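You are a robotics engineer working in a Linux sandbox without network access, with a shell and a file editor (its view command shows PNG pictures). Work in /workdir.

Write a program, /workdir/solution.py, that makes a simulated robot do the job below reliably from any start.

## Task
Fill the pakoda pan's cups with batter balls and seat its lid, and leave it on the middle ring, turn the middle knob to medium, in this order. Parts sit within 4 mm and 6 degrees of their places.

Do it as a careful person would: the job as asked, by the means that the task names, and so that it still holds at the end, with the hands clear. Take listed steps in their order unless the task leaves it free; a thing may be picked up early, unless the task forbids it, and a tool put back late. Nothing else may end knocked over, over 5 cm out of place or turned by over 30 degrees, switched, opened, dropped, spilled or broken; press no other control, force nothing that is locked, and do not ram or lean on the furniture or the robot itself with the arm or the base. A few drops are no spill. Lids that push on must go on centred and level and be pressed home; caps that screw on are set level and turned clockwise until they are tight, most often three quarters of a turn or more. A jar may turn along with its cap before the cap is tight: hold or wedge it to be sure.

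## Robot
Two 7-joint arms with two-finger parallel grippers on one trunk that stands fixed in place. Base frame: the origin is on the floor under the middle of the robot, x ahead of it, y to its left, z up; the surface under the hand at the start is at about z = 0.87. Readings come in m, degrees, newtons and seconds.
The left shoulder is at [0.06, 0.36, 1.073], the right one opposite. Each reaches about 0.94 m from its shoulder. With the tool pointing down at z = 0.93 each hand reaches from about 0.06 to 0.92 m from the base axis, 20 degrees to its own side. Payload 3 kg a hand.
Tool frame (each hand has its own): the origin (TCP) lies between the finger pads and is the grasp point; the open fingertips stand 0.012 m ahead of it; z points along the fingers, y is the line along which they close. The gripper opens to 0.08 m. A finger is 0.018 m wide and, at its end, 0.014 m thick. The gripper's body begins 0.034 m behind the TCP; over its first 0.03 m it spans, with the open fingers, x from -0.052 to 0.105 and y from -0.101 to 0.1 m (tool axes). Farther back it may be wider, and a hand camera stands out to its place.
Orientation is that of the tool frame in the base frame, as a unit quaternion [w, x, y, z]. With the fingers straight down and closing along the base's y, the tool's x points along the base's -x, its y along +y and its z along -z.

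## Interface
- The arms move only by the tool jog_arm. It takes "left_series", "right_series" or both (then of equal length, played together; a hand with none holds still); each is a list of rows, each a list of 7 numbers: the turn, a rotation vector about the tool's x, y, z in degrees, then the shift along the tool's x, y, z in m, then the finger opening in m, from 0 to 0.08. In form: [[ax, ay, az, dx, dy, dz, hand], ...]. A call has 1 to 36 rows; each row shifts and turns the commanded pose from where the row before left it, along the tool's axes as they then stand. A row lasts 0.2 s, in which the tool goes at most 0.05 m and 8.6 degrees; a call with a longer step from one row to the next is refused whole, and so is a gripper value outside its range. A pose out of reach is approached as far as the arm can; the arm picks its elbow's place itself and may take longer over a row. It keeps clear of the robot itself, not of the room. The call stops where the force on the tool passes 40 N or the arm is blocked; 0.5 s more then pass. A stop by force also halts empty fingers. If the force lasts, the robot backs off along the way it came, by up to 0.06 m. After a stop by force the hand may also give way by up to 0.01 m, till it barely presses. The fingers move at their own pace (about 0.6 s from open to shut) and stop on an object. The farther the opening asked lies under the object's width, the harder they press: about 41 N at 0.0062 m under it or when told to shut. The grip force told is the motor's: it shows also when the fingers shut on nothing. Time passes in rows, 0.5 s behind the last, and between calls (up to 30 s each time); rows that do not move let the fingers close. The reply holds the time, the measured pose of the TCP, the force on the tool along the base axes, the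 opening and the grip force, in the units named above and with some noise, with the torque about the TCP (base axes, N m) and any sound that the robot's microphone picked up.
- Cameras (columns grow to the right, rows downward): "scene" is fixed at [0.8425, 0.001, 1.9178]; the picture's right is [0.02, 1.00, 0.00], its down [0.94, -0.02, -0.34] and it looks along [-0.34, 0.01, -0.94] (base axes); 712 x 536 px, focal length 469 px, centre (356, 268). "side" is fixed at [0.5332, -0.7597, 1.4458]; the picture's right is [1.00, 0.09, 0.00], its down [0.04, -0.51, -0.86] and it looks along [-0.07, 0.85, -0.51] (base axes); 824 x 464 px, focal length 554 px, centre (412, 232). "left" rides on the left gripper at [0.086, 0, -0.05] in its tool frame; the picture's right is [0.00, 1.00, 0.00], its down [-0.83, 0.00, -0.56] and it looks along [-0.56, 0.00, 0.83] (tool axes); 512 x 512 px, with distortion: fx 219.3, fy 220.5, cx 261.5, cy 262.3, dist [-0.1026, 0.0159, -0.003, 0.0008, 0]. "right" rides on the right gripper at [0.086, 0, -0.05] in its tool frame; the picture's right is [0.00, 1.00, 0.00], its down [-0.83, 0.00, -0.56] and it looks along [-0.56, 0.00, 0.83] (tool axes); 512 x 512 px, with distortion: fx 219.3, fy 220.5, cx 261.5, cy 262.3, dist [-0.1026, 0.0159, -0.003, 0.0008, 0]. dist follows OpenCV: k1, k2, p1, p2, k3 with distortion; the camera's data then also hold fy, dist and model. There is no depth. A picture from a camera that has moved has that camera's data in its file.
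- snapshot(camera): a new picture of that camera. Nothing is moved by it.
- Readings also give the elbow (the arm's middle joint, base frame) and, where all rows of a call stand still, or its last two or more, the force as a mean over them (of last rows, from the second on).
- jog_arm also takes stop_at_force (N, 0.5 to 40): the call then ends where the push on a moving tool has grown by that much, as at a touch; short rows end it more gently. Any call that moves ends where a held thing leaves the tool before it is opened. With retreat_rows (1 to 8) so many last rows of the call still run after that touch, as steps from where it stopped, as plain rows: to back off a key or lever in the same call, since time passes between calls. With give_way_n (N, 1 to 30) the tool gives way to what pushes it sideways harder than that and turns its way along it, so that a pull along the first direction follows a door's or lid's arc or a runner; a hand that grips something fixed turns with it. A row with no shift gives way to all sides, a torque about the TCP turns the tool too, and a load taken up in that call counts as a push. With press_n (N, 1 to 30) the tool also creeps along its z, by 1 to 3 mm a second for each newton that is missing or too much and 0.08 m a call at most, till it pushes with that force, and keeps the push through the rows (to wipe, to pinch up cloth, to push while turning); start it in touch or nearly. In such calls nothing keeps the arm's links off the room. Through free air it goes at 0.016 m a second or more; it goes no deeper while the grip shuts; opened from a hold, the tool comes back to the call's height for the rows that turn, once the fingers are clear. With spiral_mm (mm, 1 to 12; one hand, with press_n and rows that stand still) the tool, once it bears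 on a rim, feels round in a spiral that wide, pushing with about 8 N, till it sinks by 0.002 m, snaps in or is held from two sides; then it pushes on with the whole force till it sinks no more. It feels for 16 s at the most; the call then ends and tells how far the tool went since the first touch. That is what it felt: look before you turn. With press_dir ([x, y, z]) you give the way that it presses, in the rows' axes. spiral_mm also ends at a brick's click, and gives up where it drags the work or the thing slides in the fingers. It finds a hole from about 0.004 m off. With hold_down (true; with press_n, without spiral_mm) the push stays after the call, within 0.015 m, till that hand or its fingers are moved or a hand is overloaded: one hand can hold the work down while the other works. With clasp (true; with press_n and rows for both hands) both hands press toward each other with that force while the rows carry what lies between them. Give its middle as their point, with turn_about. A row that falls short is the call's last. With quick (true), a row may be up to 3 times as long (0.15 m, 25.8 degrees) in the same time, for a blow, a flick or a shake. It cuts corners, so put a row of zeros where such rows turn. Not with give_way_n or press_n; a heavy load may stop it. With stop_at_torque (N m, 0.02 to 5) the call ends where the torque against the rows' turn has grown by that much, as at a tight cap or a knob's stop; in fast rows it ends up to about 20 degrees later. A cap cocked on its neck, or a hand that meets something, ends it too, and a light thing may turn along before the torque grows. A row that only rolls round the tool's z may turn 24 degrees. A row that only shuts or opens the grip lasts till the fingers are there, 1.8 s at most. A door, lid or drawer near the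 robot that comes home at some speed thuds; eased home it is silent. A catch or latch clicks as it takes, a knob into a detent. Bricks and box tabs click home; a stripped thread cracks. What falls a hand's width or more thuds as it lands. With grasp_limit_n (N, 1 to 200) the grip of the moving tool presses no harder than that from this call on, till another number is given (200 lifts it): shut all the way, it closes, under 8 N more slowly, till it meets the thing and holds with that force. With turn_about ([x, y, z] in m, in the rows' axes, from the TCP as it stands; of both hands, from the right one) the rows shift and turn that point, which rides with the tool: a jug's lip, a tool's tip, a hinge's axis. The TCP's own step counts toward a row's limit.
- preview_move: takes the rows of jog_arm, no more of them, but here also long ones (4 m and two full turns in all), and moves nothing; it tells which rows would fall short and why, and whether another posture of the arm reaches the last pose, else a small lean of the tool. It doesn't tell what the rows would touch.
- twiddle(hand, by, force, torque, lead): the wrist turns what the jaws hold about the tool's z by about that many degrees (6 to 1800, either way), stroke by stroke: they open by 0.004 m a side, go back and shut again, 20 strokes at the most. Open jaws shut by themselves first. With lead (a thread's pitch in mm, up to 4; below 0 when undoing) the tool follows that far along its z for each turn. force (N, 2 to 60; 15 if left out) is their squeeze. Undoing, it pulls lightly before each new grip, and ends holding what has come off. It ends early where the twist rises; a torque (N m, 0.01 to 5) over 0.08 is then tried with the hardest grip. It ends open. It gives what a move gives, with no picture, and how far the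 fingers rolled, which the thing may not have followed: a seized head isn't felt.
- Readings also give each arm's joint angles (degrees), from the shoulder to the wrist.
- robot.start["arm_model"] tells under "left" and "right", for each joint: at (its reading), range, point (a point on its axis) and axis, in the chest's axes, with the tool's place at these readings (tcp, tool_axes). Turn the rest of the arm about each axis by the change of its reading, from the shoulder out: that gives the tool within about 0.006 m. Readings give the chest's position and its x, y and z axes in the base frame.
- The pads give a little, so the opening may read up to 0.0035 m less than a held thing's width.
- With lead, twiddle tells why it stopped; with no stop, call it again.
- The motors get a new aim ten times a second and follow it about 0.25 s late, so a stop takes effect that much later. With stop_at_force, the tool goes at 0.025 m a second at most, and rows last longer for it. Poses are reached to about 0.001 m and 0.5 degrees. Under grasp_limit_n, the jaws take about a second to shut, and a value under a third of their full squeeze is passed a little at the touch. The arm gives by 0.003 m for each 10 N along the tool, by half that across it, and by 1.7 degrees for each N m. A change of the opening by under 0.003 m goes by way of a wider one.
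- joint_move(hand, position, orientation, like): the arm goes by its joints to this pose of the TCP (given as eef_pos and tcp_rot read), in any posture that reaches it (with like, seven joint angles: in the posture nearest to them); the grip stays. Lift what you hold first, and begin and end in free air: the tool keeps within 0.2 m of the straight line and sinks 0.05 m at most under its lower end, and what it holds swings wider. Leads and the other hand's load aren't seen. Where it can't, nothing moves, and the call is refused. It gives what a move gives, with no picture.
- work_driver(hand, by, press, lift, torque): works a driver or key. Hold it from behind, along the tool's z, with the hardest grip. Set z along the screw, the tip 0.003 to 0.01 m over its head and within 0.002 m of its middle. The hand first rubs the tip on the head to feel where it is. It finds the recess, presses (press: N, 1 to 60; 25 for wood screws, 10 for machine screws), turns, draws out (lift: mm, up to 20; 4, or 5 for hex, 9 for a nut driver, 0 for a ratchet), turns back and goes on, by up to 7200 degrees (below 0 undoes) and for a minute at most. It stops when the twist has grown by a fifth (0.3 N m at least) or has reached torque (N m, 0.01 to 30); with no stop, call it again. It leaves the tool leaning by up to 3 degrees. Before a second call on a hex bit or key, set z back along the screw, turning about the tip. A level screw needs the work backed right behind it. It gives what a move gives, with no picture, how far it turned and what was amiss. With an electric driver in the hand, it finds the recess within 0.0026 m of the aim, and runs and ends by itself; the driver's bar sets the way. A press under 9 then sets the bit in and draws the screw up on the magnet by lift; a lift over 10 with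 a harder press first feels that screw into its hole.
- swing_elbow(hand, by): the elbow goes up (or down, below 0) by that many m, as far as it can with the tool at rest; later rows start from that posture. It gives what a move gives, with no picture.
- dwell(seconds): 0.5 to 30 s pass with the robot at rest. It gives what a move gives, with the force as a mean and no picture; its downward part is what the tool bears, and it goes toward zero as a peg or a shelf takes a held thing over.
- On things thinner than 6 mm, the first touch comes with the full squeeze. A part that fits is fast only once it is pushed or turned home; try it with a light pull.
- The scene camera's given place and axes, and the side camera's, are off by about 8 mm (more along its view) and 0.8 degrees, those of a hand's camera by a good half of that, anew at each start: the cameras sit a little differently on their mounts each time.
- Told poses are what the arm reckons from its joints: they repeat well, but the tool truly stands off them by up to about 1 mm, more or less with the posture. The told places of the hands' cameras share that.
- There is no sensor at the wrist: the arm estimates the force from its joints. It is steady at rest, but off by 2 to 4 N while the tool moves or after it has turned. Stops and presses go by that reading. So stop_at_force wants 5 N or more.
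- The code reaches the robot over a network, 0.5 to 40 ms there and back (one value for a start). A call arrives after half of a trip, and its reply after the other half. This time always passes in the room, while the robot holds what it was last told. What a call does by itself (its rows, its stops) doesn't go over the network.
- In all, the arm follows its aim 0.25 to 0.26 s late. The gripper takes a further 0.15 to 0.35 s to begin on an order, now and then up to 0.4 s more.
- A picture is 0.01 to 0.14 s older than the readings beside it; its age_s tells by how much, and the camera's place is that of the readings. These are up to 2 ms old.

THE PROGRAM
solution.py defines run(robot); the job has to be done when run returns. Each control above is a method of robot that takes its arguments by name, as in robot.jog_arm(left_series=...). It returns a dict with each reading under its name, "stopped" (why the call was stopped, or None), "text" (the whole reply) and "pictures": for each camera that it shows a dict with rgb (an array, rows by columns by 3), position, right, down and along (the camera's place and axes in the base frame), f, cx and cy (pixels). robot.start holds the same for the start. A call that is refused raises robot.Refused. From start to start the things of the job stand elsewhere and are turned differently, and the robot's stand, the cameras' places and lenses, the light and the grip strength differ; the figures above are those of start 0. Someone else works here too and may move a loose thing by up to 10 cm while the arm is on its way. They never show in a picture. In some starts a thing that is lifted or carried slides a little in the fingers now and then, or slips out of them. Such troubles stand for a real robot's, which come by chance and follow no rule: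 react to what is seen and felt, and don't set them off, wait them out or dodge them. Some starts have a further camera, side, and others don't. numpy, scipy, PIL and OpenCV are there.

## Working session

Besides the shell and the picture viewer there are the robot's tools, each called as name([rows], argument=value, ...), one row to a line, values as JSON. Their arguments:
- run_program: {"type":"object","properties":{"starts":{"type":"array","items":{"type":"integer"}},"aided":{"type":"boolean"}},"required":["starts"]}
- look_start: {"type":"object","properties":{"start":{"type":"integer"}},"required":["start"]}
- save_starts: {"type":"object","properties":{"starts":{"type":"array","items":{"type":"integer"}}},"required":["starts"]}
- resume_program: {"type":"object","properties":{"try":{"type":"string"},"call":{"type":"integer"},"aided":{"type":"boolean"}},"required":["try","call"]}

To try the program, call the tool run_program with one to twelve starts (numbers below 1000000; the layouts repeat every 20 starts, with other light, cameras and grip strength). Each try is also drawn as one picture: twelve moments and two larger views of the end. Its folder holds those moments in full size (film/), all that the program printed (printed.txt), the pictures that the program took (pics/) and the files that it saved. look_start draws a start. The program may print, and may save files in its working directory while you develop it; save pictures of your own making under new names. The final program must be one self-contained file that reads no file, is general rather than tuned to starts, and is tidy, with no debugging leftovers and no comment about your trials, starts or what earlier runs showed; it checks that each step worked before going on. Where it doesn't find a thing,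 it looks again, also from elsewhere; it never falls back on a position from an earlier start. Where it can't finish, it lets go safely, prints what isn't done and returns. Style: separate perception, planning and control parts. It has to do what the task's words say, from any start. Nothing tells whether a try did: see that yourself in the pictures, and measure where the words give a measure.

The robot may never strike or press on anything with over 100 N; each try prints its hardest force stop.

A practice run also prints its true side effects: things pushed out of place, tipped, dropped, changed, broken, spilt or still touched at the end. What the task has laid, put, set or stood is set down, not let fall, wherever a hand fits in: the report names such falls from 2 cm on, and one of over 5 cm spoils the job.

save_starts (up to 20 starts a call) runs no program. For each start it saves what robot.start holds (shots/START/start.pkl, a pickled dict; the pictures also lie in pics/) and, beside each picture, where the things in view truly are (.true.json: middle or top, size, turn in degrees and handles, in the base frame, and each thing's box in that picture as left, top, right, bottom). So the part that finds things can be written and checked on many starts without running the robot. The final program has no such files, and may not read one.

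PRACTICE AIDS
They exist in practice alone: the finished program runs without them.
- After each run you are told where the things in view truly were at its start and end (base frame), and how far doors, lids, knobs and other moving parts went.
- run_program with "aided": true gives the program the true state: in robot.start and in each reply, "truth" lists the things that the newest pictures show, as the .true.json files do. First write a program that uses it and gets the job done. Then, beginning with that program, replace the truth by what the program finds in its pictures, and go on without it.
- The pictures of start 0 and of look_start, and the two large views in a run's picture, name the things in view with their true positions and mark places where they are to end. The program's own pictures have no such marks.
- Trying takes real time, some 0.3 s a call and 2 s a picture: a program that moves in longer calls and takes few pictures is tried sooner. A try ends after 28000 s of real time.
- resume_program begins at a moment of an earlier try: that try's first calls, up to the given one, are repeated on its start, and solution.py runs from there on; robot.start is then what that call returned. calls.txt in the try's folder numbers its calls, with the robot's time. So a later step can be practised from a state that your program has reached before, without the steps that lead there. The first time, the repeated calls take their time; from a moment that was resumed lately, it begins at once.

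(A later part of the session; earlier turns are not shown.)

View /workdir/v/held.png

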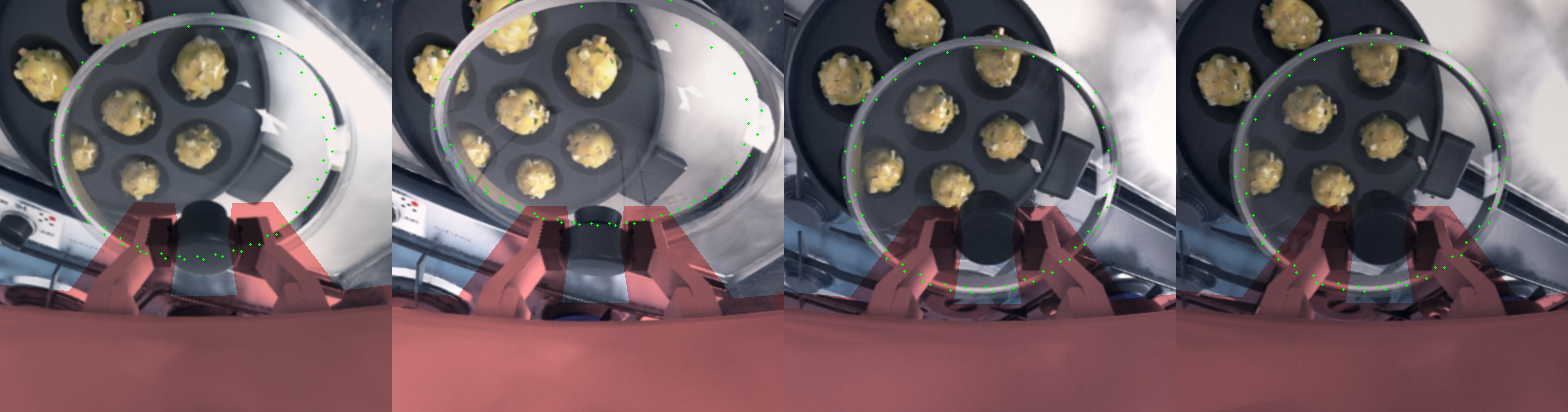

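```bash
cd /workdir && cat build.sh && wc -l src/*.py && cat src/0_geometry.py src/1_shapes.py src/2_perception.py
```

```text
#!/bin/bash
# ./build.sh -> with recorder ; ./build.sh final -> clean
cd /workdir
if [ "$1" = final ]; then cat src/[0-9]_*.py > solution.py; else cat src/[0-9]_*.py dev/record.py $1 > solution.py; fi
python3 -m py_compile solution.py && wc -l solution.py
   88 src/0_geometry.py
   64 src/1_shapes.py
  209 src/2_perception.py
  198 src/3_finders.py
  217 src/4_planning.py
  112 src/5_control.py
  199 src/6_scene.py
  356 src/7_job.py
 1443 total
"""Fill the pakoda pan, seat its lid, set it on the middle ring, turn the middle knob to medium.

The parts of this file, in order: geometry, the known shapes of the things, perception (what the
hand cameras show), planning (where the hands go), control (how they get there), the scene (where
the cameras are taken to keep track of the things) and the job.
Lengths are in m, angles in degrees, places in the base frame.
"""
from collections import namedtuple
from itertools import product

import cv2
import numpy as np
from scipy import fft, ndimage
from scipy.optimize import differential_evolution, least_squares
from scipy.spatial.transform import Rotation

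# ======================================================================================= geometry

UP = np.array([0.0, 0.0, 1.0])
FINGERS_DOWN = np.diag([-1.0, 1.0, -1.0])


def turn(axis, angle):
    return Rotation.from_euler(axis, angle, degrees=True).as_matrix()


def heading(angle):
    return turn("z", angle)[:, 0]


def bearing(vector):
    return np.degrees(np.arctan2(vector[1], vector[0]))


def wrap(angle, period=360.0, about=0.0):
    return (angle - about + period / 2) % period - period / 2 + about


def apart(a, b):
    """Distance as seen from above."""
    return np.linalg.norm((np.asarray(a) - b)[..., :2], axis=-1)


def at_height(point, z):
    return np.array([point[0], point[1], z])


def level_grid(half, cell, z=0.0):
    """A square of points about the z axis."""
    steps = np.linspace(-half, half, 2 * round(half / cell) + 1)
    return np.dstack([*np.meshgrid(steps, steps), np.full((len(steps),) * 2, z)])


class Place(namedtuple("Place", "foot yaw tilt", defaults=[(0.0, 0.0)])):
    """Where a thing stands: the middle of its underside, its turn, and its tilt about x and y."""

    @property
    def axes(self):
        return Rotation.from_rotvec([*self.tilt, 0.0], degrees=True).as_matrix() @ turn("z", self.yaw)

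    def to_base(self, points):
        return np.asarray(points) @ self.axes.T + self.foot

    def raised(self, height):
        return self._replace(foot=self.foot + height * UP)

    def to_own(self, points):
        return (np.asarray(points) - self.foot) @ self.axes


class Pose(namedtuple("Pose", "point axes")):
    """A hand's grasp point and its tool axes."""

    @staticmethod
    def down(point, yaw=0.0, lean=0.0):
        """Fingers down, the camera facing along yaw; lean tips the fingers away from the camera."""
        return Pose(np.asarray(point, float), turn("z", yaw) @ turn("y", -lean) @ FINGERS_DOWN)

    def to_base(self, points):
        return np.asarray(points) @ self.axes.T + self.point

    def shifted(self, shift):
        return Pose(self.point + shift, self.axes)

    def at_height(self, z):
        return Pose(at_height(self.point, z), self.axes)


# ========================================================================================= shapes
# An outline is an array of edge points [x, y, z, normal x, normal y] about a thing's foot.
# The lid's normals point to the brighter side: onto its steel band, and off its dark knob.


def circle(radius, height, centre=(0.0, 0.0)):
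    count = int(np.clip(2 * np.pi * radius / 0.005, 24, 100))
    angles = np.linspace(0, 2 * np.pi, count, endpoint=False)
    normals = np.c_[np.cos(angles), np.sin(angles)]
    return np.c_[radius * normals + centre[:2], np.full(count, height), normals]


def rectangle(half, height, centre=(0.0, 0.0), corner=0.004, spacing=0.003):
    sides = []
    for axis, sign in product((0, 1), (-1, 1)):
        normal, along = sign * np.eye(2)[axis], np.eye(2)[1 - axis]
        end = half[1 - axis] - corner
        sides += [[*(centre + half[axis] * normal + step * along), height, *normal]
                  for step in np.linspace(-end, end, int(2 * end / spacing) + 2)]
    return np.array(sides)


COUNTER_Z = 0.87
TRAY_HALF = np.array([0.1125, 0.365])
TRAY_FLOOR, TRAY_RIM = 0.004, 0.012
TRAY = rectangle(TRAY_HALF, TRAY_RIM, corner=0.02, spacing=0.008)

BALL_RADIUS, BALL_WAIST_HEIGHT, BALL_WIDTH = 0.017, 0.012, 0.031

PAN_RADIUS, PAN_HEIGHT, PAN_PLATE = 0.0937, 0.028, 0.021
PAN_COLOUR = np.array([0.85, 1.0, 1.22])
HANDLE_WIDTH, HANDLE_END, HANDLE_HEIGHT = 0.052, 0.128, 0.020
CUPS = np.array([np.zeros(3)] + [0.056 * heading(30 + 60 * k) for k in range(6)])
CUP_RADIUS, CUP_PLAY, SEAT_HEIGHT = 0.0242, 0.011, 0.019
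OIL_RADIUS, OIL_HEIGHT = 0.0145, 0.0067
HANDLES = np.vstack([rectangle((HANDLE_WIDTH / 2, 0.016), 0.025, (0.0, side * (HANDLE_END - 0.016)))
                     for side in (-1, 1)])
HANDLES = HANDLES[HANDLES[:, 1] * HANDLES[:, 4] >= 0]
PAN_BODY = np.vstack([circle(PAN_RADIUS, PAN_HEIGHT), HANDLES])
PAN = np.vstack([PAN_BODY] + [circle(CUP_RADIUS, PAN_PLATE, cup) for cup in CUPS])
EMPTY_PAN = np.vstack([PAN] + [circle(OIL_RADIUS, OIL_HEIGHT, cup) for cup in CUPS])

LID_RADIUS, LID_KNOB_RADIUS, LID_HEIGHT = 0.0886, 0.016, 0.060
LID_BAND = np.vstack([circle(LID_RADIUS, 0.010) * [1, 1, 1, -1, -1], circle(0.083, 0.0105)])
LID_KNOB = circle(LID_KNOB_RADIUS, LID_HEIGHT - 0.003)
LID = np.vstack([LID_BAND] + 3 * [LID_KNOB])
COVERED_PAN = np.vstack([PAN, HANDLES, LID_BAND + [0, 0, PAN_PLATE, 0, 0]])

PANEL_HEIGHT, RING_HEIGHT = 0.021, 0.046
KNOB_PITCH, KNOB_RADIUS, KNOB_HEIGHT = 0.078, 0.0165, 0.026
KNOB = circle(KNOB_RADIUS, 0.012)
KNOB_ROW = np.vstack([KNOB + [0, k * KNOB_PITCH, 0, 0, 0] for k in range(-2, 3)])
BURNER = np.vstack([circle(0.0603, -0.009), circle(0.0287, -0.009)])
SUPPORT_FRAME = rectangle((0.2105, 0.1155), -0.021, corner=0.01, spacing=0.008)
SUPPORT_WIRE = np.array([[x, 0.0, -0.002, 0.0, 1.0] for x in np.linspace(-0.2, -0.115, 32)])
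SUPPORT_FRONT = np.vstack([SUPPORT_FRAME[SUPPORT_FRAME[:, 0] < -0.11], SUPPORT_WIRE])

FRYING_PAN_RADIUS, FRYING_PAN_HEIGHT = 0.1025, 0.045
FRYING_PAN = circle(FRYING_PAN_RADIUS, FRYING_PAN_HEIGHT)
FRYING_HANDLE = rectangle((0.055, 0.011), 0.057, (0.2125, 0.0))
FRYING_HANDLE_AXIS = np.array([[0.1025, 0.0, 0.042], [0.26, 0.0, 0.056]])
FRYING_HANDLE_RADIUS = 0.013


# ===================================================================================== perception


def edge_field(image):
    """Each pixel's edge as a complex number: twice the angle of its normal, strength 0 to 1."""
    slope = (cv2.Sobel(image, cv2.CV_32F, 1, 0) + 1j * cv2.Sobel(image, cv2.CV_32F, 0, 1)) / 8
    return (slope ** 2).mean(axis=2) / ((np.abs(slope) ** 2).mean(axis=2) + 4.0)


Camera = namedtuple("Camera", "mount gains", defaults=[np.zeros(6), np.ones(3)])
Camera.__doc__ = "A hand camera's error on its mount (a shift and a turn) and the gains that undo its colour cast."


class View:
    """A hand camera's picture, and where it was taken from."""

    def __init__(self, picture, hand_pose, opening, camera):
        self.rgb = cv2.GaussianBlur(np.asarray(picture["rgb"], np.float32), (0, 0), 0.7)
        self.balanced = np.minimum(self.rgb * camera.gains, 255 * camera.gains.min())
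        self.edges = edge_field(self.rgb)
        self.focal = np.array([picture["f"], picture.get("fy", picture["f"])])
        self.centre = np.array([picture["cx"], picture["cy"]])
        self.distortion = np.array(picture.get("dist", np.zeros(5)), float)
        axes = np.array([picture["right"], picture["down"], picture["along"]]).T
        self.told = Pose(np.array(picture["position"]), Rotation.from_matrix(axes).as_matrix())
        self.remount(camera.mount)
        self.clear = self._clear_of_gripper(hand_pose, opening)

    def remount(self, mount):
        self.eye = self.told.to_base(mount[:3])
        self.axes = self.told.axes @ Rotation.from_rotvec(mount[3:]).as_matrix()

    def _clear_of_gripper(self, hand_pose, opening):
        def pixels(points):
            return np.round(self.project(hand_pose.to_base(points))).astype(np.int32)

        rows, columns = self.rgb.shape[:2]
        mask = np.zeros((rows, columns), np.uint8)
        mask[3:-3, 3:-3] = 1
        finger = [(-0.002, 0.015), (0.017, 0.015), (0.0, -0.034), (0.032, -0.034)]
        for side in (-1, 1):
            corners = [[x, side * (opening / 2 + y), z] for x in (-0.013, 0.013) for y, z in finger]
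            cv2.fillConvexPoly(mask, cv2.convexHull(pixels(corners)), 0)
        body = pixels([[0.029, y, -0.034] for y in np.linspace(-0.07, 0.07, 15)])
        cv2.fillPoly(mask, [np.vstack([body, [[2 * columns, rows], [-columns, rows]]]).astype(np.int32)], 0)
        return mask > 0

    def project(self, points):
        seen = (np.asarray(points) - self.eye) @ self.axes
        depth = np.maximum(seen[..., 2], 1e-3)
        x, y = seen[..., 0] / depth, seen[..., 1] / depth
        k1, k2, p1, p2, k3 = self.distortion
        r2 = np.minimum(x * x + y * y, 4.0)
        gain = 1 + r2 * (k1 + r2 * (k2 + r2 * k3))
        bent = np.stack([x * gain + 2 * p1 * x * y + p2 * (r2 + 2 * x * x),
                         y * gain + p1 * (r2 + 2 * y * y) + 2 * p2 * x * y], axis=-1)
        return (bent * self.focal + self.centre).clip(-1e4, 1e4)

    def rays(self, pixels):
        """Unit directions from the eye."""
        lens = np.array([[self.focal[0], 0, self.centre[0]], [0, self.focal[1], self.centre[1]], [0, 0, 1]])
        flat = cv2.undistortPointsIter(np.asarray(pixels, float).reshape(-1, 1, 2), lens, self.distortion,
                                       None, None, (cv2.TERM_CRITERIA_COUNT, 30, 0)).reshape(-1, 2)
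        rays = np.c_[flat, np.ones(len(flat))] @ self.axes.T
        return rays / np.linalg.norm(rays, axis=1, keepdims=True)

    def at_level(self, points, z):
        """The points on the same lines of sight at another height."""
        sights = points - self.eye
        return self.eye + sights * (z - self.eye[2]) / sights[..., 2:]

    def nearest(self, image, pixels):
        column, row = np.moveaxis(np.round(pixels).astype(int), -1, 0)
        return image[row.clip(0, image.shape[0] - 1), column.clip(0, image.shape[1] - 1)]

    def shows(self, pixels):
        return self.nearest(self.clear, pixels)

    def colours(self, pixels):
        """The colours at a two-dimensional array of pixels."""
        return cv2.remap(self.rgb, pixels.astype(np.float32), None, cv2.INTER_CUBIC)

    def trace(self, outline, place):
        """An outline's pixels, and its normals there."""
        tangents = np.c_[-outline[:, 4], outline[:, 3], np.zeros(len(outline))]
        pixels = self.project(place.to_base(outline[:, :3]))
        along = self.project(place.to_base(outline[:, :3] + 1e-4 * tangents)) - pixels
        along /= np.linalg.norm(along, axis=1, keepdims=True) + 1e-12
        return pixels, np.c_[along[:, 1], -along[:, 0]]


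def agreement(views, outline, place):
    """How well the pictures' edges follow an outline: near 0 by chance, 1 at best."""
    total = shown = 0
    for view in views:
        pixels, normals = view.trace(outline, place)
        seen = view.shows(pixels)
        total += (view.nearest(view.edges, pixels) * (normals @ [1, -1j]) ** 2).real[seen].sum()
        shown += seen.sum()
    return total / max(shown, 0.6 * len(outline))


def scan(views, outline, around, reach, yaws=(0.0,), cell=0.002, possible=lambda feet: True):
    """The possible place within reach (in x and y) of a point where an outline suits the pictures best."""
    inner = np.ceil(np.broadcast_to(reach, 2) / cell).astype(int)
    margin = int(np.linalg.norm(outline[:, :2], axis=1).max() / cell) + 3
    xs, ys = [np.arange(size) - size // 2 for size in map(fft.next_fast_len, 2 * (inner + margin))]
    grid = np.dstack([*np.meshgrid(xs, ys), np.zeros((len(ys), len(xs)))])
    levels = []
    for height in np.unique(outline[:, 2]):
        field = np.zeros(grid.shape[:2], np.complex64)
        for view in views:
            pixels = view.project(around + cell * grid + height * UP)
            seen = cv2.erode(view.shows(pixels).astype(np.uint8), np.ones((3, 3)))
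            field += edge_field(view.colours(pixels)) * seen
        levels.append((outline[outline[:, 2] == height], fft.fft2(field)))
    allowed = (np.abs(grid[..., :2]) <= inner).all(axis=2) & possible(around + cell * grid)
    best_score, best = -np.inf, None
    for yaw in yaws:
        spin, spectrum = np.exp(1j * np.radians(yaw)), 0
        for points, field in levels:
            spots = (points[:, :2] @ [1, 1j]) * spin / cell
            stencil = np.zeros_like(field)
            np.add.at(stencil, (np.round(spots.imag).astype(int), np.round(spots.real).astype(int)),
                      ((points[:, 3:] @ [1, 1j]) * spin) ** 2)
            spectrum = spectrum + field * fft.fft2(stencil).conj()
        scores = np.where(allowed, cv2.GaussianBlur(fft.ifft2(spectrum).real, (0, 0), 0.6), -np.inf)
        index = np.unravel_index(scores.argmax(), scores.shape)
        if scores[index] > best_score:
            best_score, best = scores[index], Place(around + cell * grid[index], yaw)
    return best


def match_edges(view, outline, place, reach):
    """Outline points that have an edge within reach pixels, with that edge's pixel and normal."""
    pixels, normals = view.trace(outline, place)
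    steps = np.arange(-reach - 1, reach + 1.1, 0.5)
    lines = pixels[:, None] + normals[:, None] * steps[:, None]
    sideways = (normals @ [[0, 1], [-1, 0]])[:, None]
    profile = sum(view.colours(lines + offset * sideways) for offset in (-1.5, 0, 1.5)) / 3
    slope = np.linalg.norm(profile[:, 2:] - profile[:, :-2], axis=2)
    before, here, after, steps = slope[:, :-2], slope[:, 1:-1], slope[:, 2:], steps[2:-2]
    peaks = (here >= before) & (here > after) & (here > 2.5)
    merit = peaks * np.sqrt(here) * np.exp(-(steps / reach) ** 2)
    best = np.arange(len(pixels)), merit.argmax(axis=1)
    found = (merit[best] > 0) & view.shows(lines[:, 0]) & view.shows(lines[:, -1])
    offset = steps[best[1]] + 0.25 * (before - after)[best] / np.minimum((before - 2 * here + after)[best], -1e-6)
    return outline[found, :3], (pixels + normals * offset[:, None])[found], normals[found]


def edge_errors(views, matches, place):
    return np.concatenate([((view.project(place.to_base(points)) - pixels) * normals).sum(axis=1)
                           for view, (points, pixels, normals) in zip(views, matches)])


def nudged(place, change, free):
    """A place changed by mm and degrees in its free coordinates: x, y, z, the turn t, the tilts a, b."""
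    step = np.zeros(6)
    step[["xyztab".index(name) for name in free]] = change
    return Place(place.foot + step[:3] / 1000, place.yaw + step[3], place.tilt + step[4:])


def refine(views, outline, place, free="xy", reaches=(4, 3, 2, 2)):
    """Fit a roughly known place to the pictures' edges."""
    for reach in reaches:
        matches = [match_edges(view, outline, place, reach) for view in views]
        if sum(len(match[0]) for match in matches) < 10:
            break
        fit = least_squares(lambda change: edge_errors(views, matches, nudged(place, change, free)),
                            np.zeros(len(free)), loss="cauchy", f_scale=reach / 5)
        place = nudged(place, fit.x, free)
    return place


def refine_by_contrast(views, outline, place, shift, tilt):
    """The place, within shift mm and tilt degrees, where the pictures brighten most along the normals."""
    points, across = outline[::2, :3], 0.002 * np.pad(outline[::2, 3:], ((0, 0), (0, 1)))
    probes = np.vstack([points + across, points - across]) @ place.axes.T

    def darkening(changes):
        tilts = Rotation.from_rotvec(np.pad(changes[3:].T, ((0, 0), (0, 1))), degrees=True)
        spots = place.foot + changes[:3].T[:, None] / 1000 + probes @ tilts.inv().as_matrix()
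        lights = [np.split(view.colours(view.project(spots)).mean(axis=2), 2, axis=1) for view in views]
        return sum(np.tanh(2 * (behind - ahead) / (behind + ahead + 20)).mean(axis=1) for ahead, behind in lights)

    fit = differential_evolution(darkening, 3 * [(-shift, shift)] + 2 * [(-tilt, tilt)], popsize=40, maxiter=80,
                                 tol=0.002, seed=0, polish=False, vectorized=True, updating="deferred")
    return nudged(place, fit.x, "xyzab")


def calibrate(views, outline, places):
    """A camera's mount error and a thing's true place, from where each of its views shows the thing."""
    units = np.r_[[1e-3] * 3, [np.radians(0.1)] * 3]
    mount, place = np.zeros(6), places[0]

    def errors(values):
        for view in views:
            view.remount(values[:6] * units)
        return np.r_[edge_errors(views, matches, nudged(place, values[6:], "xyzt")), 0.05 * values[:6]]

    for scale in (5.0, 0.6, 0.4, 0.4):
        matches = [match_edges(view, outline, seen, 2) for view, seen in zip(views, places)]
        values = least_squares(errors, np.r_[mount, np.zeros(4)], loss="cauchy", f_scale=scale).x
        errors(values)
        mount, place = values[:6], nudged(place, values[6:], "xyzt")
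        places = [place] * len(views)
    return mount * units, place
```

```bash
cd /workdir && cat src/3_finders.py src/4_planning.py
```

```text
def find(views, outline, around, reach, yaws=(0.0,), cell=0.002, free=None, least=0.5):
    """Where the views show an outline, or None if they don't."""
    free = free or ("xyt" if len(yaws) > 1 else "xy")
    place = refine(views, outline, scan(views, outline, around, reach, yaws, cell), free)
    return place if agreement(views, outline, place) >= least else None


def best_fit(view, outline, places):
    return max(places, key=lambda place: agreement([view], outline, place), default=None)


def yaws_near(yaw, spread, step=2.0):
    return yaw + np.arange(-spread, spread + step / 2, step)


def find_at_any_height(view, outline, around, reach, yaws):
    """As find, for a thing that may stand on something else, or a camera whose mount error is unknown."""
    rough = scan([view], outline, around, reach, yaws, cell=0.003)
    tries = [find([view], outline, rough.foot + lift * UP, 0.02, yaws_near(rough.yaw, 4), free="xyzt")
             for lift in np.linspace(-0.021, 0.021, 7)]
    return best_fit(view, outline, filter(None, tries))


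def find_frying_pan(view, around, reach):
    bowl = find([view], FRYING_PAN, around, reach)
    return bowl and best_fit(view, FRYING_HANDLE, [Place(bowl.foot, yaw) for yaw in np.arange(-180, 180, 0.5)])


def find_lid(view, around, reach):
    """Roughly where the lid lies, be it on the tray, on the pan or partly on each.

    The filled pan has much the same outline, but batter where the lid has its knob.
    """
    batter = ndimage.uniform_filter(is_batter(view.balanced).astype(float), 15) > 0.2

    def knob_fits(feet):
        return ~view.nearest(batter, view.project(feet + LID_HEIGHT * UP))

    tries = [refine([view], LID, scan([view], LID, around + lift * UP, reach, possible=knob_fits), "xyz")
             for lift in (0, 0.01, 0.02, 0.03)]
    return best_fit(view, LID, [lid for lid in tries if knob_fits(lid.foot) and agreement([view], LID, lid) > 0.35])


def lid_is_seated(views, pan):
    seat = pan.foot + PAN_PLATE * UP
    band = find(views, LID_BAND, seat, 0.006, cell=0.001, least=0.75)
    return band is not None and apart(band.foot, seat) < 0.0032


def beyond_tray(points, tray):
    """How far points lie outside the tray's rim; negative inside it."""
    return (np.abs(tray.to_own(points)[..., :2]) - TRAY_HALF).max(axis=-1)


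def plate_colour(view, pan):
    """The colour of the pan's plate between the cups."""
    spots = [radius * heading(angle) + PAN_PLATE * UP
             for angle in range(0, 360, 60) for radius in np.linspace(0.066, 0.080, 8)]
    return np.median(view.nearest(view.rgb, view.project(pan.to_base(spots))), axis=0)


def colour_gains(views, pan):
    plate = np.median([plate_colour(view, pan) for view in views], axis=0)
    return PAN_COLOUR * plate[1] / plate


def is_batter(rgb):
    return rgb[..., :2].min(axis=-1) - rgb[..., 2] > 0.11 * (rgb[..., :2].mean(axis=-1) + 40)


def ball_rays(view, z):
    """The lines of sight to round yellow blobs that would have a ball's size at about this height."""
    size = view.focal[0] * BALL_RADIUS / (view.eye[2] - z)
    brush = cv2.getStructuringElement(cv2.MORPH_ELLIPSE, (2 * int(0.2 * size) + 1,) * 2)
    blobs = ndimage.binary_fill_holes(ndimage.binary_closing(is_batter(view.balanced) & view.clear, brush))
    depth = ndimage.distance_transform_edt(blobs)
    border = np.argwhere(depth == 1)[:, ::-1]
    rays = []
    while depth.max() > 0.4 * size:
        _, radius, _, middle = cv2.minMaxLoc(depth)
        cv2.circle(depth, middle, int(1.5 * radius) + 1, 0, cv2.FILLED)
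        rim = view.rays(border[apart(border, middle) < 1.5 * radius + 1])
        axis = np.linalg.lstsq(rim, np.ones(len(rim)), rcond=None)[0]
        ray = axis / np.linalg.norm(axis)
        radii = np.linalg.norm(np.cross(rim, ray), axis=1) * (z - view.eye[2]) / ray[2]
        if len(rim) > 3.5 * radius and 0.7 < radii.mean() / BALL_RADIUS < 1.35:
            rays.append(ray)
    return np.reshape(rays, (-1, 3))


def find_balls(view, z):
    """The balls in view, taken to lie at this height."""
    return view.at_level(view.eye + ball_rays(view, z), z)


def resting_height(ball, tray):
    """The height of a ball's middle on the tray or on the counter beside it."""
    return tray.foot[2] + BALL_WAIST_HEIGHT + TRAY_FLOOR * (beyond_tray(ball, tray) < 0)


def triangulate_ball(first, rough, second, tray):
    """The middle of the ball that the first view showed at a rough place, if the second one agrees."""
    sight = (rough - first.eye) / np.linalg.norm(rough - first.eye)
    resting = resting_height(rough, tray)
    for ray in ball_rays(second, rough[2]):
        lengths = np.linalg.lstsq(np.c_[sight, -ray], second.eye - first.eye, rcond=None)[0]
        one, other = first.eye + lengths[0] * sight, second.eye + lengths[1] * ray
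        if np.linalg.norm(one - other) < 0.007 and -0.011 < other[2] - resting < 0.037:
            z = other[2] if other[2] > resting + 0.008 else resting
            return (first.at_level(one, z) + second.at_level(other, z)) / 2
    return None


def shows_batter(view, pan, point):
    """Whether a ball lies at a point in the pan. The oil there is yellow too, but dark, and its glints are white."""
    disc = np.vstack([circle(radius, 0.006)[:, :3] for radius in (0.004, 0.008, 0.011, 0.014)])
    colours = view.nearest(view.balanced, view.project(point + disc))
    return (is_batter(colours) & (colours[:, 1] > 1.8 * plate_colour(view, pan)[1])).mean() > 0.55


def off_cups(points, pan):
    """How far points lie from the nearest cup's middle."""
    return apart(points[..., None, :], pan.to_base(CUPS)).min(axis=-1)


def ball_middle(view, rough):
    """The middle of a ball's round body against the dark of its cup, without the bits that stick out."""
    grid = level_grid(0.024, 0.0005)
    warmth = view.nearest(view.balanced, view.project(rough + grid)) @ [1, 0, -0.7]
    body = (warmth > 0.15 * np.median(warmth[apart(grid, 0) < 0.011])) & (apart(grid, 0) < BALL_RADIUS + 0.004)
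    depth = ndimage.distance_transform_edt(ndimage.binary_fill_holes(body))
    return rough + grid[depth >= 0.75 * depth.max()].mean(axis=0)


def balls_in_pan(view, pan):
    """The balls that a view from above shows in the pan, overlapping or not; the farthest from a cup comes first."""
    grid = level_grid(0.1, 0.001, SEAT_HEIGHT)
    spots = pan.to_base(grid)
    colours = view.nearest(view.balanced, view.project(spots))
    light = colours[..., 1] / plate_colour(view, pan)[1]
    batter = ndimage.binary_fill_holes(is_batter(colours) & (light > 1) & (apart(grid, 0) < PAN_RADIUS))
    maybe_oil = (light < 1.6) & (off_cups(view.at_level(spots, pan.foot[2] + OIL_HEIGHT), pan) < OIL_RADIUS + 0.001)
    worth = np.select([~batter, maybe_oil, off_cups(spots, pan) < CUP_RADIUS], [-0.5, 0.0, 1.0], 2.0)
    disc = apart(level_grid(0.02, 0.001), 0) < 0.99 * BALL_RADIUS
    balls = []
    while (cover := cv2.filter2D(worth, -1, disc / disc.sum())).max() > 0.3:
        spot = spots[np.unravel_index(cover.argmax(), cover.shape)]
        worth[(worth > 0) & (apart(spots, spot) < BALL_RADIUS + 0.003)] = 0
        if shows_batter(view, pan, spot):
            on_plate = view.at_level(spot, pan.foot[2] + PAN_PLATE + BALL_WAIST_HEIGHT)
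            balls.append(ball_middle(view, spot) if off_cups(spot, pan) < CUP_PLAY else on_plate)
    return sorted(balls, key=lambda ball: -off_cups(ball, pan))


def empty_cups(balls, pan):
    middles = pan.to_base(CUPS)
    return [cup for cup, middle in enumerate(middles) if all(apart(ball, middle) > CUP_PLAY for ball in balls)]


def support_shift(before, after, ring):
    """How far the ring's loose wire support has moved between two views from the same side."""
    across = np.pad(SUPPORT_FRONT[:, 3:], ((0, 0), (0, 1)))
    strips = ring + SUPPORT_FRONT[:, None, :3] + across[:, None] * np.linspace(-0.008, 0.008, 9)[:, None]

    def pattern(view, shift):
        pixels = view.project(strips + shift)
        light = view.colours(pixels).mean(axis=2) * view.shows(pixels).all(axis=1, keepdims=True)
        light -= light.mean(axis=1, keepdims=True)
        return light / (np.linalg.norm(light, axis=1, keepdims=True) + 10)

    known = pattern(before, 0)
    shifts = np.array(list(product(range(-40, 41), range(-15, 16), [0]))) / 1000
    return max(shifts, key=lambda shift: (known * pattern(after, shift)).sum())


def find_middle_knob(view, around, reach):
    """The middle of the row of knobs, if each of the five is plainly there."""
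    row = find([view], KNOB_ROW, around, reach, yaws_near(0, 10, 1))
    return row if row and all(agreement([view], knob, row) > 0.45 for knob in np.split(KNOB_ROW, 5)) else None


def read_pointer(view, knob):
    """The bearing of the white mark on a knob, or None if there is none to see."""
    spots = level_grid(0.0145, 0.0005, KNOB_HEIGHT)
    light = view.colours(view.project(knob.foot + spots)).mean(axis=2)
    inside = apart(spots, 0) <= 0.0145
    dark, bright = np.percentile(light[inside], (50, 98))
    white = inside & (light > (dark + bright) / 2)
    count, labels, sizes, _ = cv2.connectedComponentsWithStats(white.astype(np.uint8))
    if count < 2 or bright < dark + 40:
        return None
    mark = spots[labels == 1 + sizes[1:, cv2.CC_STAT_AREA].argmax()]
    middle = mark.mean(axis=0)
    length = np.linalg.svd(mark - middle, full_matrices=False)[2][0]
    pointer = wrap(bearing(length), 180, about=bearing(middle))
    return pointer if abs(pointer - bearing(middle)) < 20 else None


# ======================================================================================= planning

SIDES = {"left": 1, "right": -1}
SHOULDERS = {hand: np.array([0.06, 0.36 * side, 1.073]) for hand, side in SIDES.items()}
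FULL_STRETCH, FULL_FOLD = 0.712, 0.285
WRIST_BACK, WRIST_ASIDE = 0.207, 0.088
ELBOW_IN = (-20, -20, 60, 150, 0, 30, -60)
CAMERA = np.array([0.086, 0.0, -0.05])
GRIPPER_BODY = np.array(list(product((-0.03, 0.03), np.linspace(-0.102, 0.102, 15), (-0.034, -0.07)))
                        + list(product((-0.052, 0.07, 0.09, 0.105), (-0.02, 0.02), (-0.034,))))
GRIPPER = np.vstack([GRIPPER_BODY, [[0.0, y, 0.012] for y in (-0.045, 0.0, 0.045)]])
PAN_SHAPE = np.vstack([PAN_BODY[::3, :3], PAN_BODY[::3, :3] * [1, 1, 0], CUPS])
TRAVEL_Z, FREE_AIR_Z = COUNTER_Z + 0.16, COUNTER_Z + 0.22
BALL_OPENING, BALL_RELEASE = 0.048, 0.041
HANDLE_CLEAR = 0.035
BALL_LAG, PAN_LAG = 0.0012, 0.0022
LID_GRIP = LID_HEIGHT - 0.006

Hold = namedtuple("Hold", "hand lean tilt")
Carry = namedtuple("Carry", "holds landing")


def reachable(hand, pose, spare=0.0):
    """Whether the wrist lies within the arm's length of the shoulder."""
    tool_z = pose.axes[:, 2]
    wrist = pose.point - WRIST_BACK * tool_z - SHOULDERS[hand]
    across = np.linalg.norm(np.cross(wrist, tool_z), axis=-1)
    return np.hypot(wrist @ tool_z, across - WRIST_ASIDE) <= FULL_STRETCH - spare


def within_reach(hand, pose):
    """The pose, drawn back toward the shoulder as far as that is needed."""
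    while not reachable(hand, pose, spare=0.004) and apart(pose.point, SHOULDERS[hand]) > 0.3:
        pose = pose.shifted(0.005 * heading(bearing(SHOULDERS[hand] - pose.point)))
    return pose


def from_above(hand, point, yaw):
    """Fingers down at a point; near the shoulder the hand leans out, as the arm can't fold that far."""
    lean = np.arcsin(np.clip((FULL_FOLD - apart(point, SHOULDERS[hand])) / WRIST_BACK, 0, 0.5))
    hinge = heading(bearing(point - SHOULDERS[hand]) + 90)
    return Pose(point, Rotation.from_rotvec(lean * hinge).as_matrix() @ Pose.down(point, yaw).axes)


def viewpoint(hand, target, distance, yaw, lean, sight=27.0):
    """A pose that shows the target, sight degrees off the fingers' line; it leans if need be to reach."""
    axes = Pose.down(target, yaw, lean).axes
    offset = -CAMERA - distance * turn("y", -sight) @ UP
    hinge = heading(bearing(target - SHOULDERS[hand]) - 90)
    for tilt in range(0, 46, 3):
        leaning = Rotation.from_rotvec(tilt * hinge, degrees=True).as_matrix() @ axes
        pose = Pose(target + leaning @ offset, leaning)
        if reachable(hand, pose, spare=0.012):
            break
    return pose


def camera_over(hand, target, height, yaw, lean=-18.0):
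    return viewpoint(hand, target, height, yaw, lean, sight=-lean)


def frying_pan_gap(pose, frying_pan, shape=GRIPPER):
    """How far a gripper, or another shape, keeps from the frying pan. The pose may hold many points."""
    if frying_pan is None:
        return np.full(pose.point.shape[:-1], np.inf)
    points = frying_pan.to_own(pose.point[..., None, :] + shape @ pose.axes.T)
    bowl = np.hypot((apart(points, 0) - FRYING_PAN_RADIUS).clip(0), (points[..., 2] - FRYING_PAN_HEIGHT).clip(0))
    root, length = FRYING_HANDLE_AXIS[0], FRYING_HANDLE_AXIS[1] - FRYING_HANDLE_AXIS[0]
    share = ((points - root) @ length / (length @ length)).clip(0, 1)
    handle = np.linalg.norm(points - root - share[..., None] * length, axis=-1) - FRYING_HANDLE_RADIUS
    return np.minimum(bowl, handle).min(axis=-1)


def fingertips(opening):
    """The corners of the fingers' ends in the tool's axes."""
    return np.array([[x, side * (opening / 2 + y), 0.012]
                     for side in (-1, 1) for x in (-0.009, 0.009) for y in (0, 0.014)])


def ball_grasp(hand, ball, others, scene):
    """The grasp of a ball that leaves the open fingers the most room."""
    point = ball + 0.011 * UP
    on_pan = apart(ball, scene.pan.foot) < PAN_RADIUS
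    if on_pan:
        point[2] = max(point[2], scene.pan.foot[2] + PAN_PLATE + 0.014)
    discs = [(other, BALL_RADIUS + 0.003) for other in others]
    discs += [(scene.pan.to_base([0, side * 0.105, 0]), 0.035) for side in (-1, 1)]
    fingers = [[x, side * (BALL_OPENING / 2 + y), 0] for side in (-1, 1) for x in (-0.009, 0.009) for y in (0, 0.018)]

    def merit(yaw):
        pose = from_above(hand, point, yaw)
        tips = pose.to_base(fingers)
        gaps = [apart(tips, centre) - radius for centre, radius in discs]
        gaps.append((apart(tips, scene.pan.foot) - PAN_RADIUS) * (-1 if on_pan else 1) - 0.004)
        gaps.append(beyond_tray(tips, scene.tray) * np.sign(beyond_tray(ball, scene.tray)) - 0.004)
        headroom = pose.to_base(GRIPPER_BODY)[:, 2].min() - point[2] - 0.008
        room = min(np.min(gaps), headroom, frying_pan_gap(pose, scene.frying_pan) - 0.01, 0.012)
        return room - 1e-5 * abs(yaw + 20 * SIDES[hand]) - (not reachable(hand, pose.at_height(TRAVEL_Z)))

    return from_above(hand, point, max(-SIDES[hand] * np.arange(-45, 135, 5), key=merit))


def cup_yaw(hand, pan, cup):
    """The turn at which the fingers stand between the neighbours of a cup."""
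    if cup == 0:
        return wrap(pan.yaw + 30, 60, about=-30 * SIDES[hand])
    return wrap(pan.yaw + bearing(CUPS[cup]), 180, about=-50 * SIDES[hand])


def ball_release(hand, grasp, pan, cup):
    """The lowest pose over a cup. It leans as the grasp did, so that the ball lands on its flat underside."""
    upright = Pose.down(pan.to_base(CUPS[cup] + PAN_PLATE * UP), cup_yaw(hand, pan, cup))
    leaning = upright._replace(axes=turn("z", bearing(upright.axes[:, 1]) - bearing(grasp.axes[:, 1])) @ grasp.axes)
    pose = leaning if reachable(hand, leaning, spare=0.01) else upright
    return pose.shifted((0.003 - (fingertips(BALL_RELEASE) @ pose.axes[2]).min()) * UP)


def lid_grasp(lid, yaw):
    """Fingers at the lid's knob, along its axis if it is plainly tilted."""
    stance = Place(lid.foot, 0.0, lid.tilt) if np.hypot(*lid.tilt) > 2 else Place(lid.foot, 0.0)
    return Pose(lid.to_base(LID_GRIP * UP), stance.axes @ Pose.down(lid.foot, yaw).axes)


def handle_grasp(hold, pan):
    """Fingers across a handle's width, the camera outward. A tilt away from the robot gains reach."""
    side = SIDES[hold.hand]
    axes = turn("z", pan.yaw) @ turn("y", -hold.tilt) @ Pose.down(pan.foot, -90 * side, hold.lean).axes
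    pads = pan.to_base([0, side * (0.110 + 0.00025 * hold.lean), HANDLE_HEIGHT - 0.0003 * (13 - hold.tilt)])
    return Pose(pads - 0.005 * axes[:, 2], axes)


def held_pan(hold, pose):
    """The place of a level pan whose handle is in a hand at this pose."""
    def grasp(yaw):
        return handle_grasp(hold, Place(np.zeros(3), yaw))

    yaw = wrap(bearing(pose.axes[:, 1]) - bearing(grasp(0).axes[:, 1]))
    return Place(pose.point - grasp(yaw).point, yaw)


def handle_approach(hold, pan, height):
    return handle_grasp(hold, pan).shifted(height * turn("z", pan.yaw) @ turn("y", -hold.tilt) @ UP)


def sunken_grasp(lost, firm, pan, droop):
    """The grasp of a handle that has swung down about the other one, which is still held."""
    hinge = handle_grasp(firm, pan)
    swing = Rotation.from_rotvec(droop * hinge.axes[:, 1], degrees=True)
    point = hinge.point + swing.apply(handle_grasp(lost, pan).point - hinge.point)
    return Pose(point, handle_grasp(lost._replace(lean=np.clip(lost.lean + droop, lost.lean, 20)), pan).axes)


def nose_up(pose, pan):
    """A handle grasp that tips the pan's far edge up, over the tips of the wires that it slides toward."""
    roll = Rotation.from_rotvec(5 * heading(pan.yaw - 90), degrees=True).as_matrix()
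    return Pose(pan.foot + roll @ (pose.point - pan.foot) + 0.005 * UP, roll @ pose.axes)


def holds_of(hand):
    """A hand's ways to hold a handle, the surest first."""
    leans = (0, -10) if hand == "left" else (20,)
    return [Hold(hand, lean, tilt) for tilt in (0, 5, 9, 13) for lean in leans]


def can_hold(hold, pan, frying_pan, lift=0.0):
    """Whether the hand fits at the handle, and reaches it and a little higher."""
    pose = handle_grasp(hold, pan)
    unfolded = apart(pose.point - WRIST_BACK * pose.axes[:, 2], SHOULDERS[hold.hand]) > FULL_FOLD
    reached = reachable(hold.hand, pose) & reachable(hold.hand, pose.shifted(lift * UP))
    return unfolded & reached & (frying_pan_gap(pose, frying_pan) > 0.010)


def plan_carry(ring, frying_pan):
    """How both hands hold the pan, and the place nearest the ring's middle where they can set it down."""
    shifts = np.array(list(product(np.arange(-0.075, 0.001, 0.005), np.arange(-0.04, 0.021, 0.005), [0.0])))
    best_cost, best = np.inf, None
    for yaw in range(-30, 21, 5):
        landings = Place(ring + shifts, yaw)
        fits = {hold: can_hold(hold, landings, frying_pan, HANDLE_CLEAR) for hand in SIDES for hold in holds_of(hand)}
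        for left, right in product(holds_of("left"), holds_of("right")):
            costs = apart(shifts, 0) + 0.0001 * (left.tilt ** 2 + right.tilt ** 2 + abs(yaw) - left.lean)
            costs[~(fits[left] & fits[right])] = np.inf
            if costs.min() < best_cost:
                best_cost, best = costs.min(), Carry((left, right), Place(ring + shifts[costs.argmin()], yaw))
    return best


def plan_route(carry, start, frying_pan):
    """Places that take the pan along the tray, then low over the hob and round the frying pan's handle."""
    def clear(places):
        pan_gap = frying_pan_gap(Pose(places.foot, places.axes), frying_pan, PAN_SHAPE)
        return (pan_gap > 0.025).all() and all(can_hold(hold, places, frying_pan).all() for hold in carry.holds)

    detours = product(np.arange(0.02, 0.12, 0.005), np.arange(0, 0.25, 0.02), np.arange(0.02, 0.15, 0.03))
    for lift, aside, short in sorted(detours, key=lambda detour: detour[0] + 0.15 * detour[1] - 0.01 * detour[2]):
        corner = carry.landing.foot + [-short, -aside, lift]
        feet = [np.r_[start.foot[0] + 0.012, corner[1:]], corner, carry.landing.foot + min(lift, HANDLE_CLEAR) * UP]
        if all(clear(Place(np.linspace(a, b, 40), carry.landing.yaw)) for a, b in zip(feet, feet[1:])):
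            return [start.raised(0.012), *(Place(foot, carry.landing.yaw) for foot in feet), carry.landing.raised(0.01)]
    return None


def plan_slide(hand, pan, ring, frying_pan):
    """A hold, and the least turned place on the ring's middle to which one hand can slide the pan.

    The place lies a little past the middle, as the pan lags behind a hand that pushes it crosswise.
    """
    crosswise = heading(pan.yaw)
    aim = ring + PAN_LAG * crosswise * (crosswise @ (ring - pan.foot)) / apart(ring, pan.foot)
    options = sorted(product(holds_of(hand), range(0, 61, 5)), key=lambda option: (max(option[0].tilt, 5), option[1]))
    for hold, change in options:
        goal = Place(aim, pan.yaw + change * SIDES[hand])
        if can_hold(hold, pan, frying_pan, 0.025) and can_hold(hold, goal, frying_pan, HANDLE_CLEAR):
            return hold, goal
    return None
```

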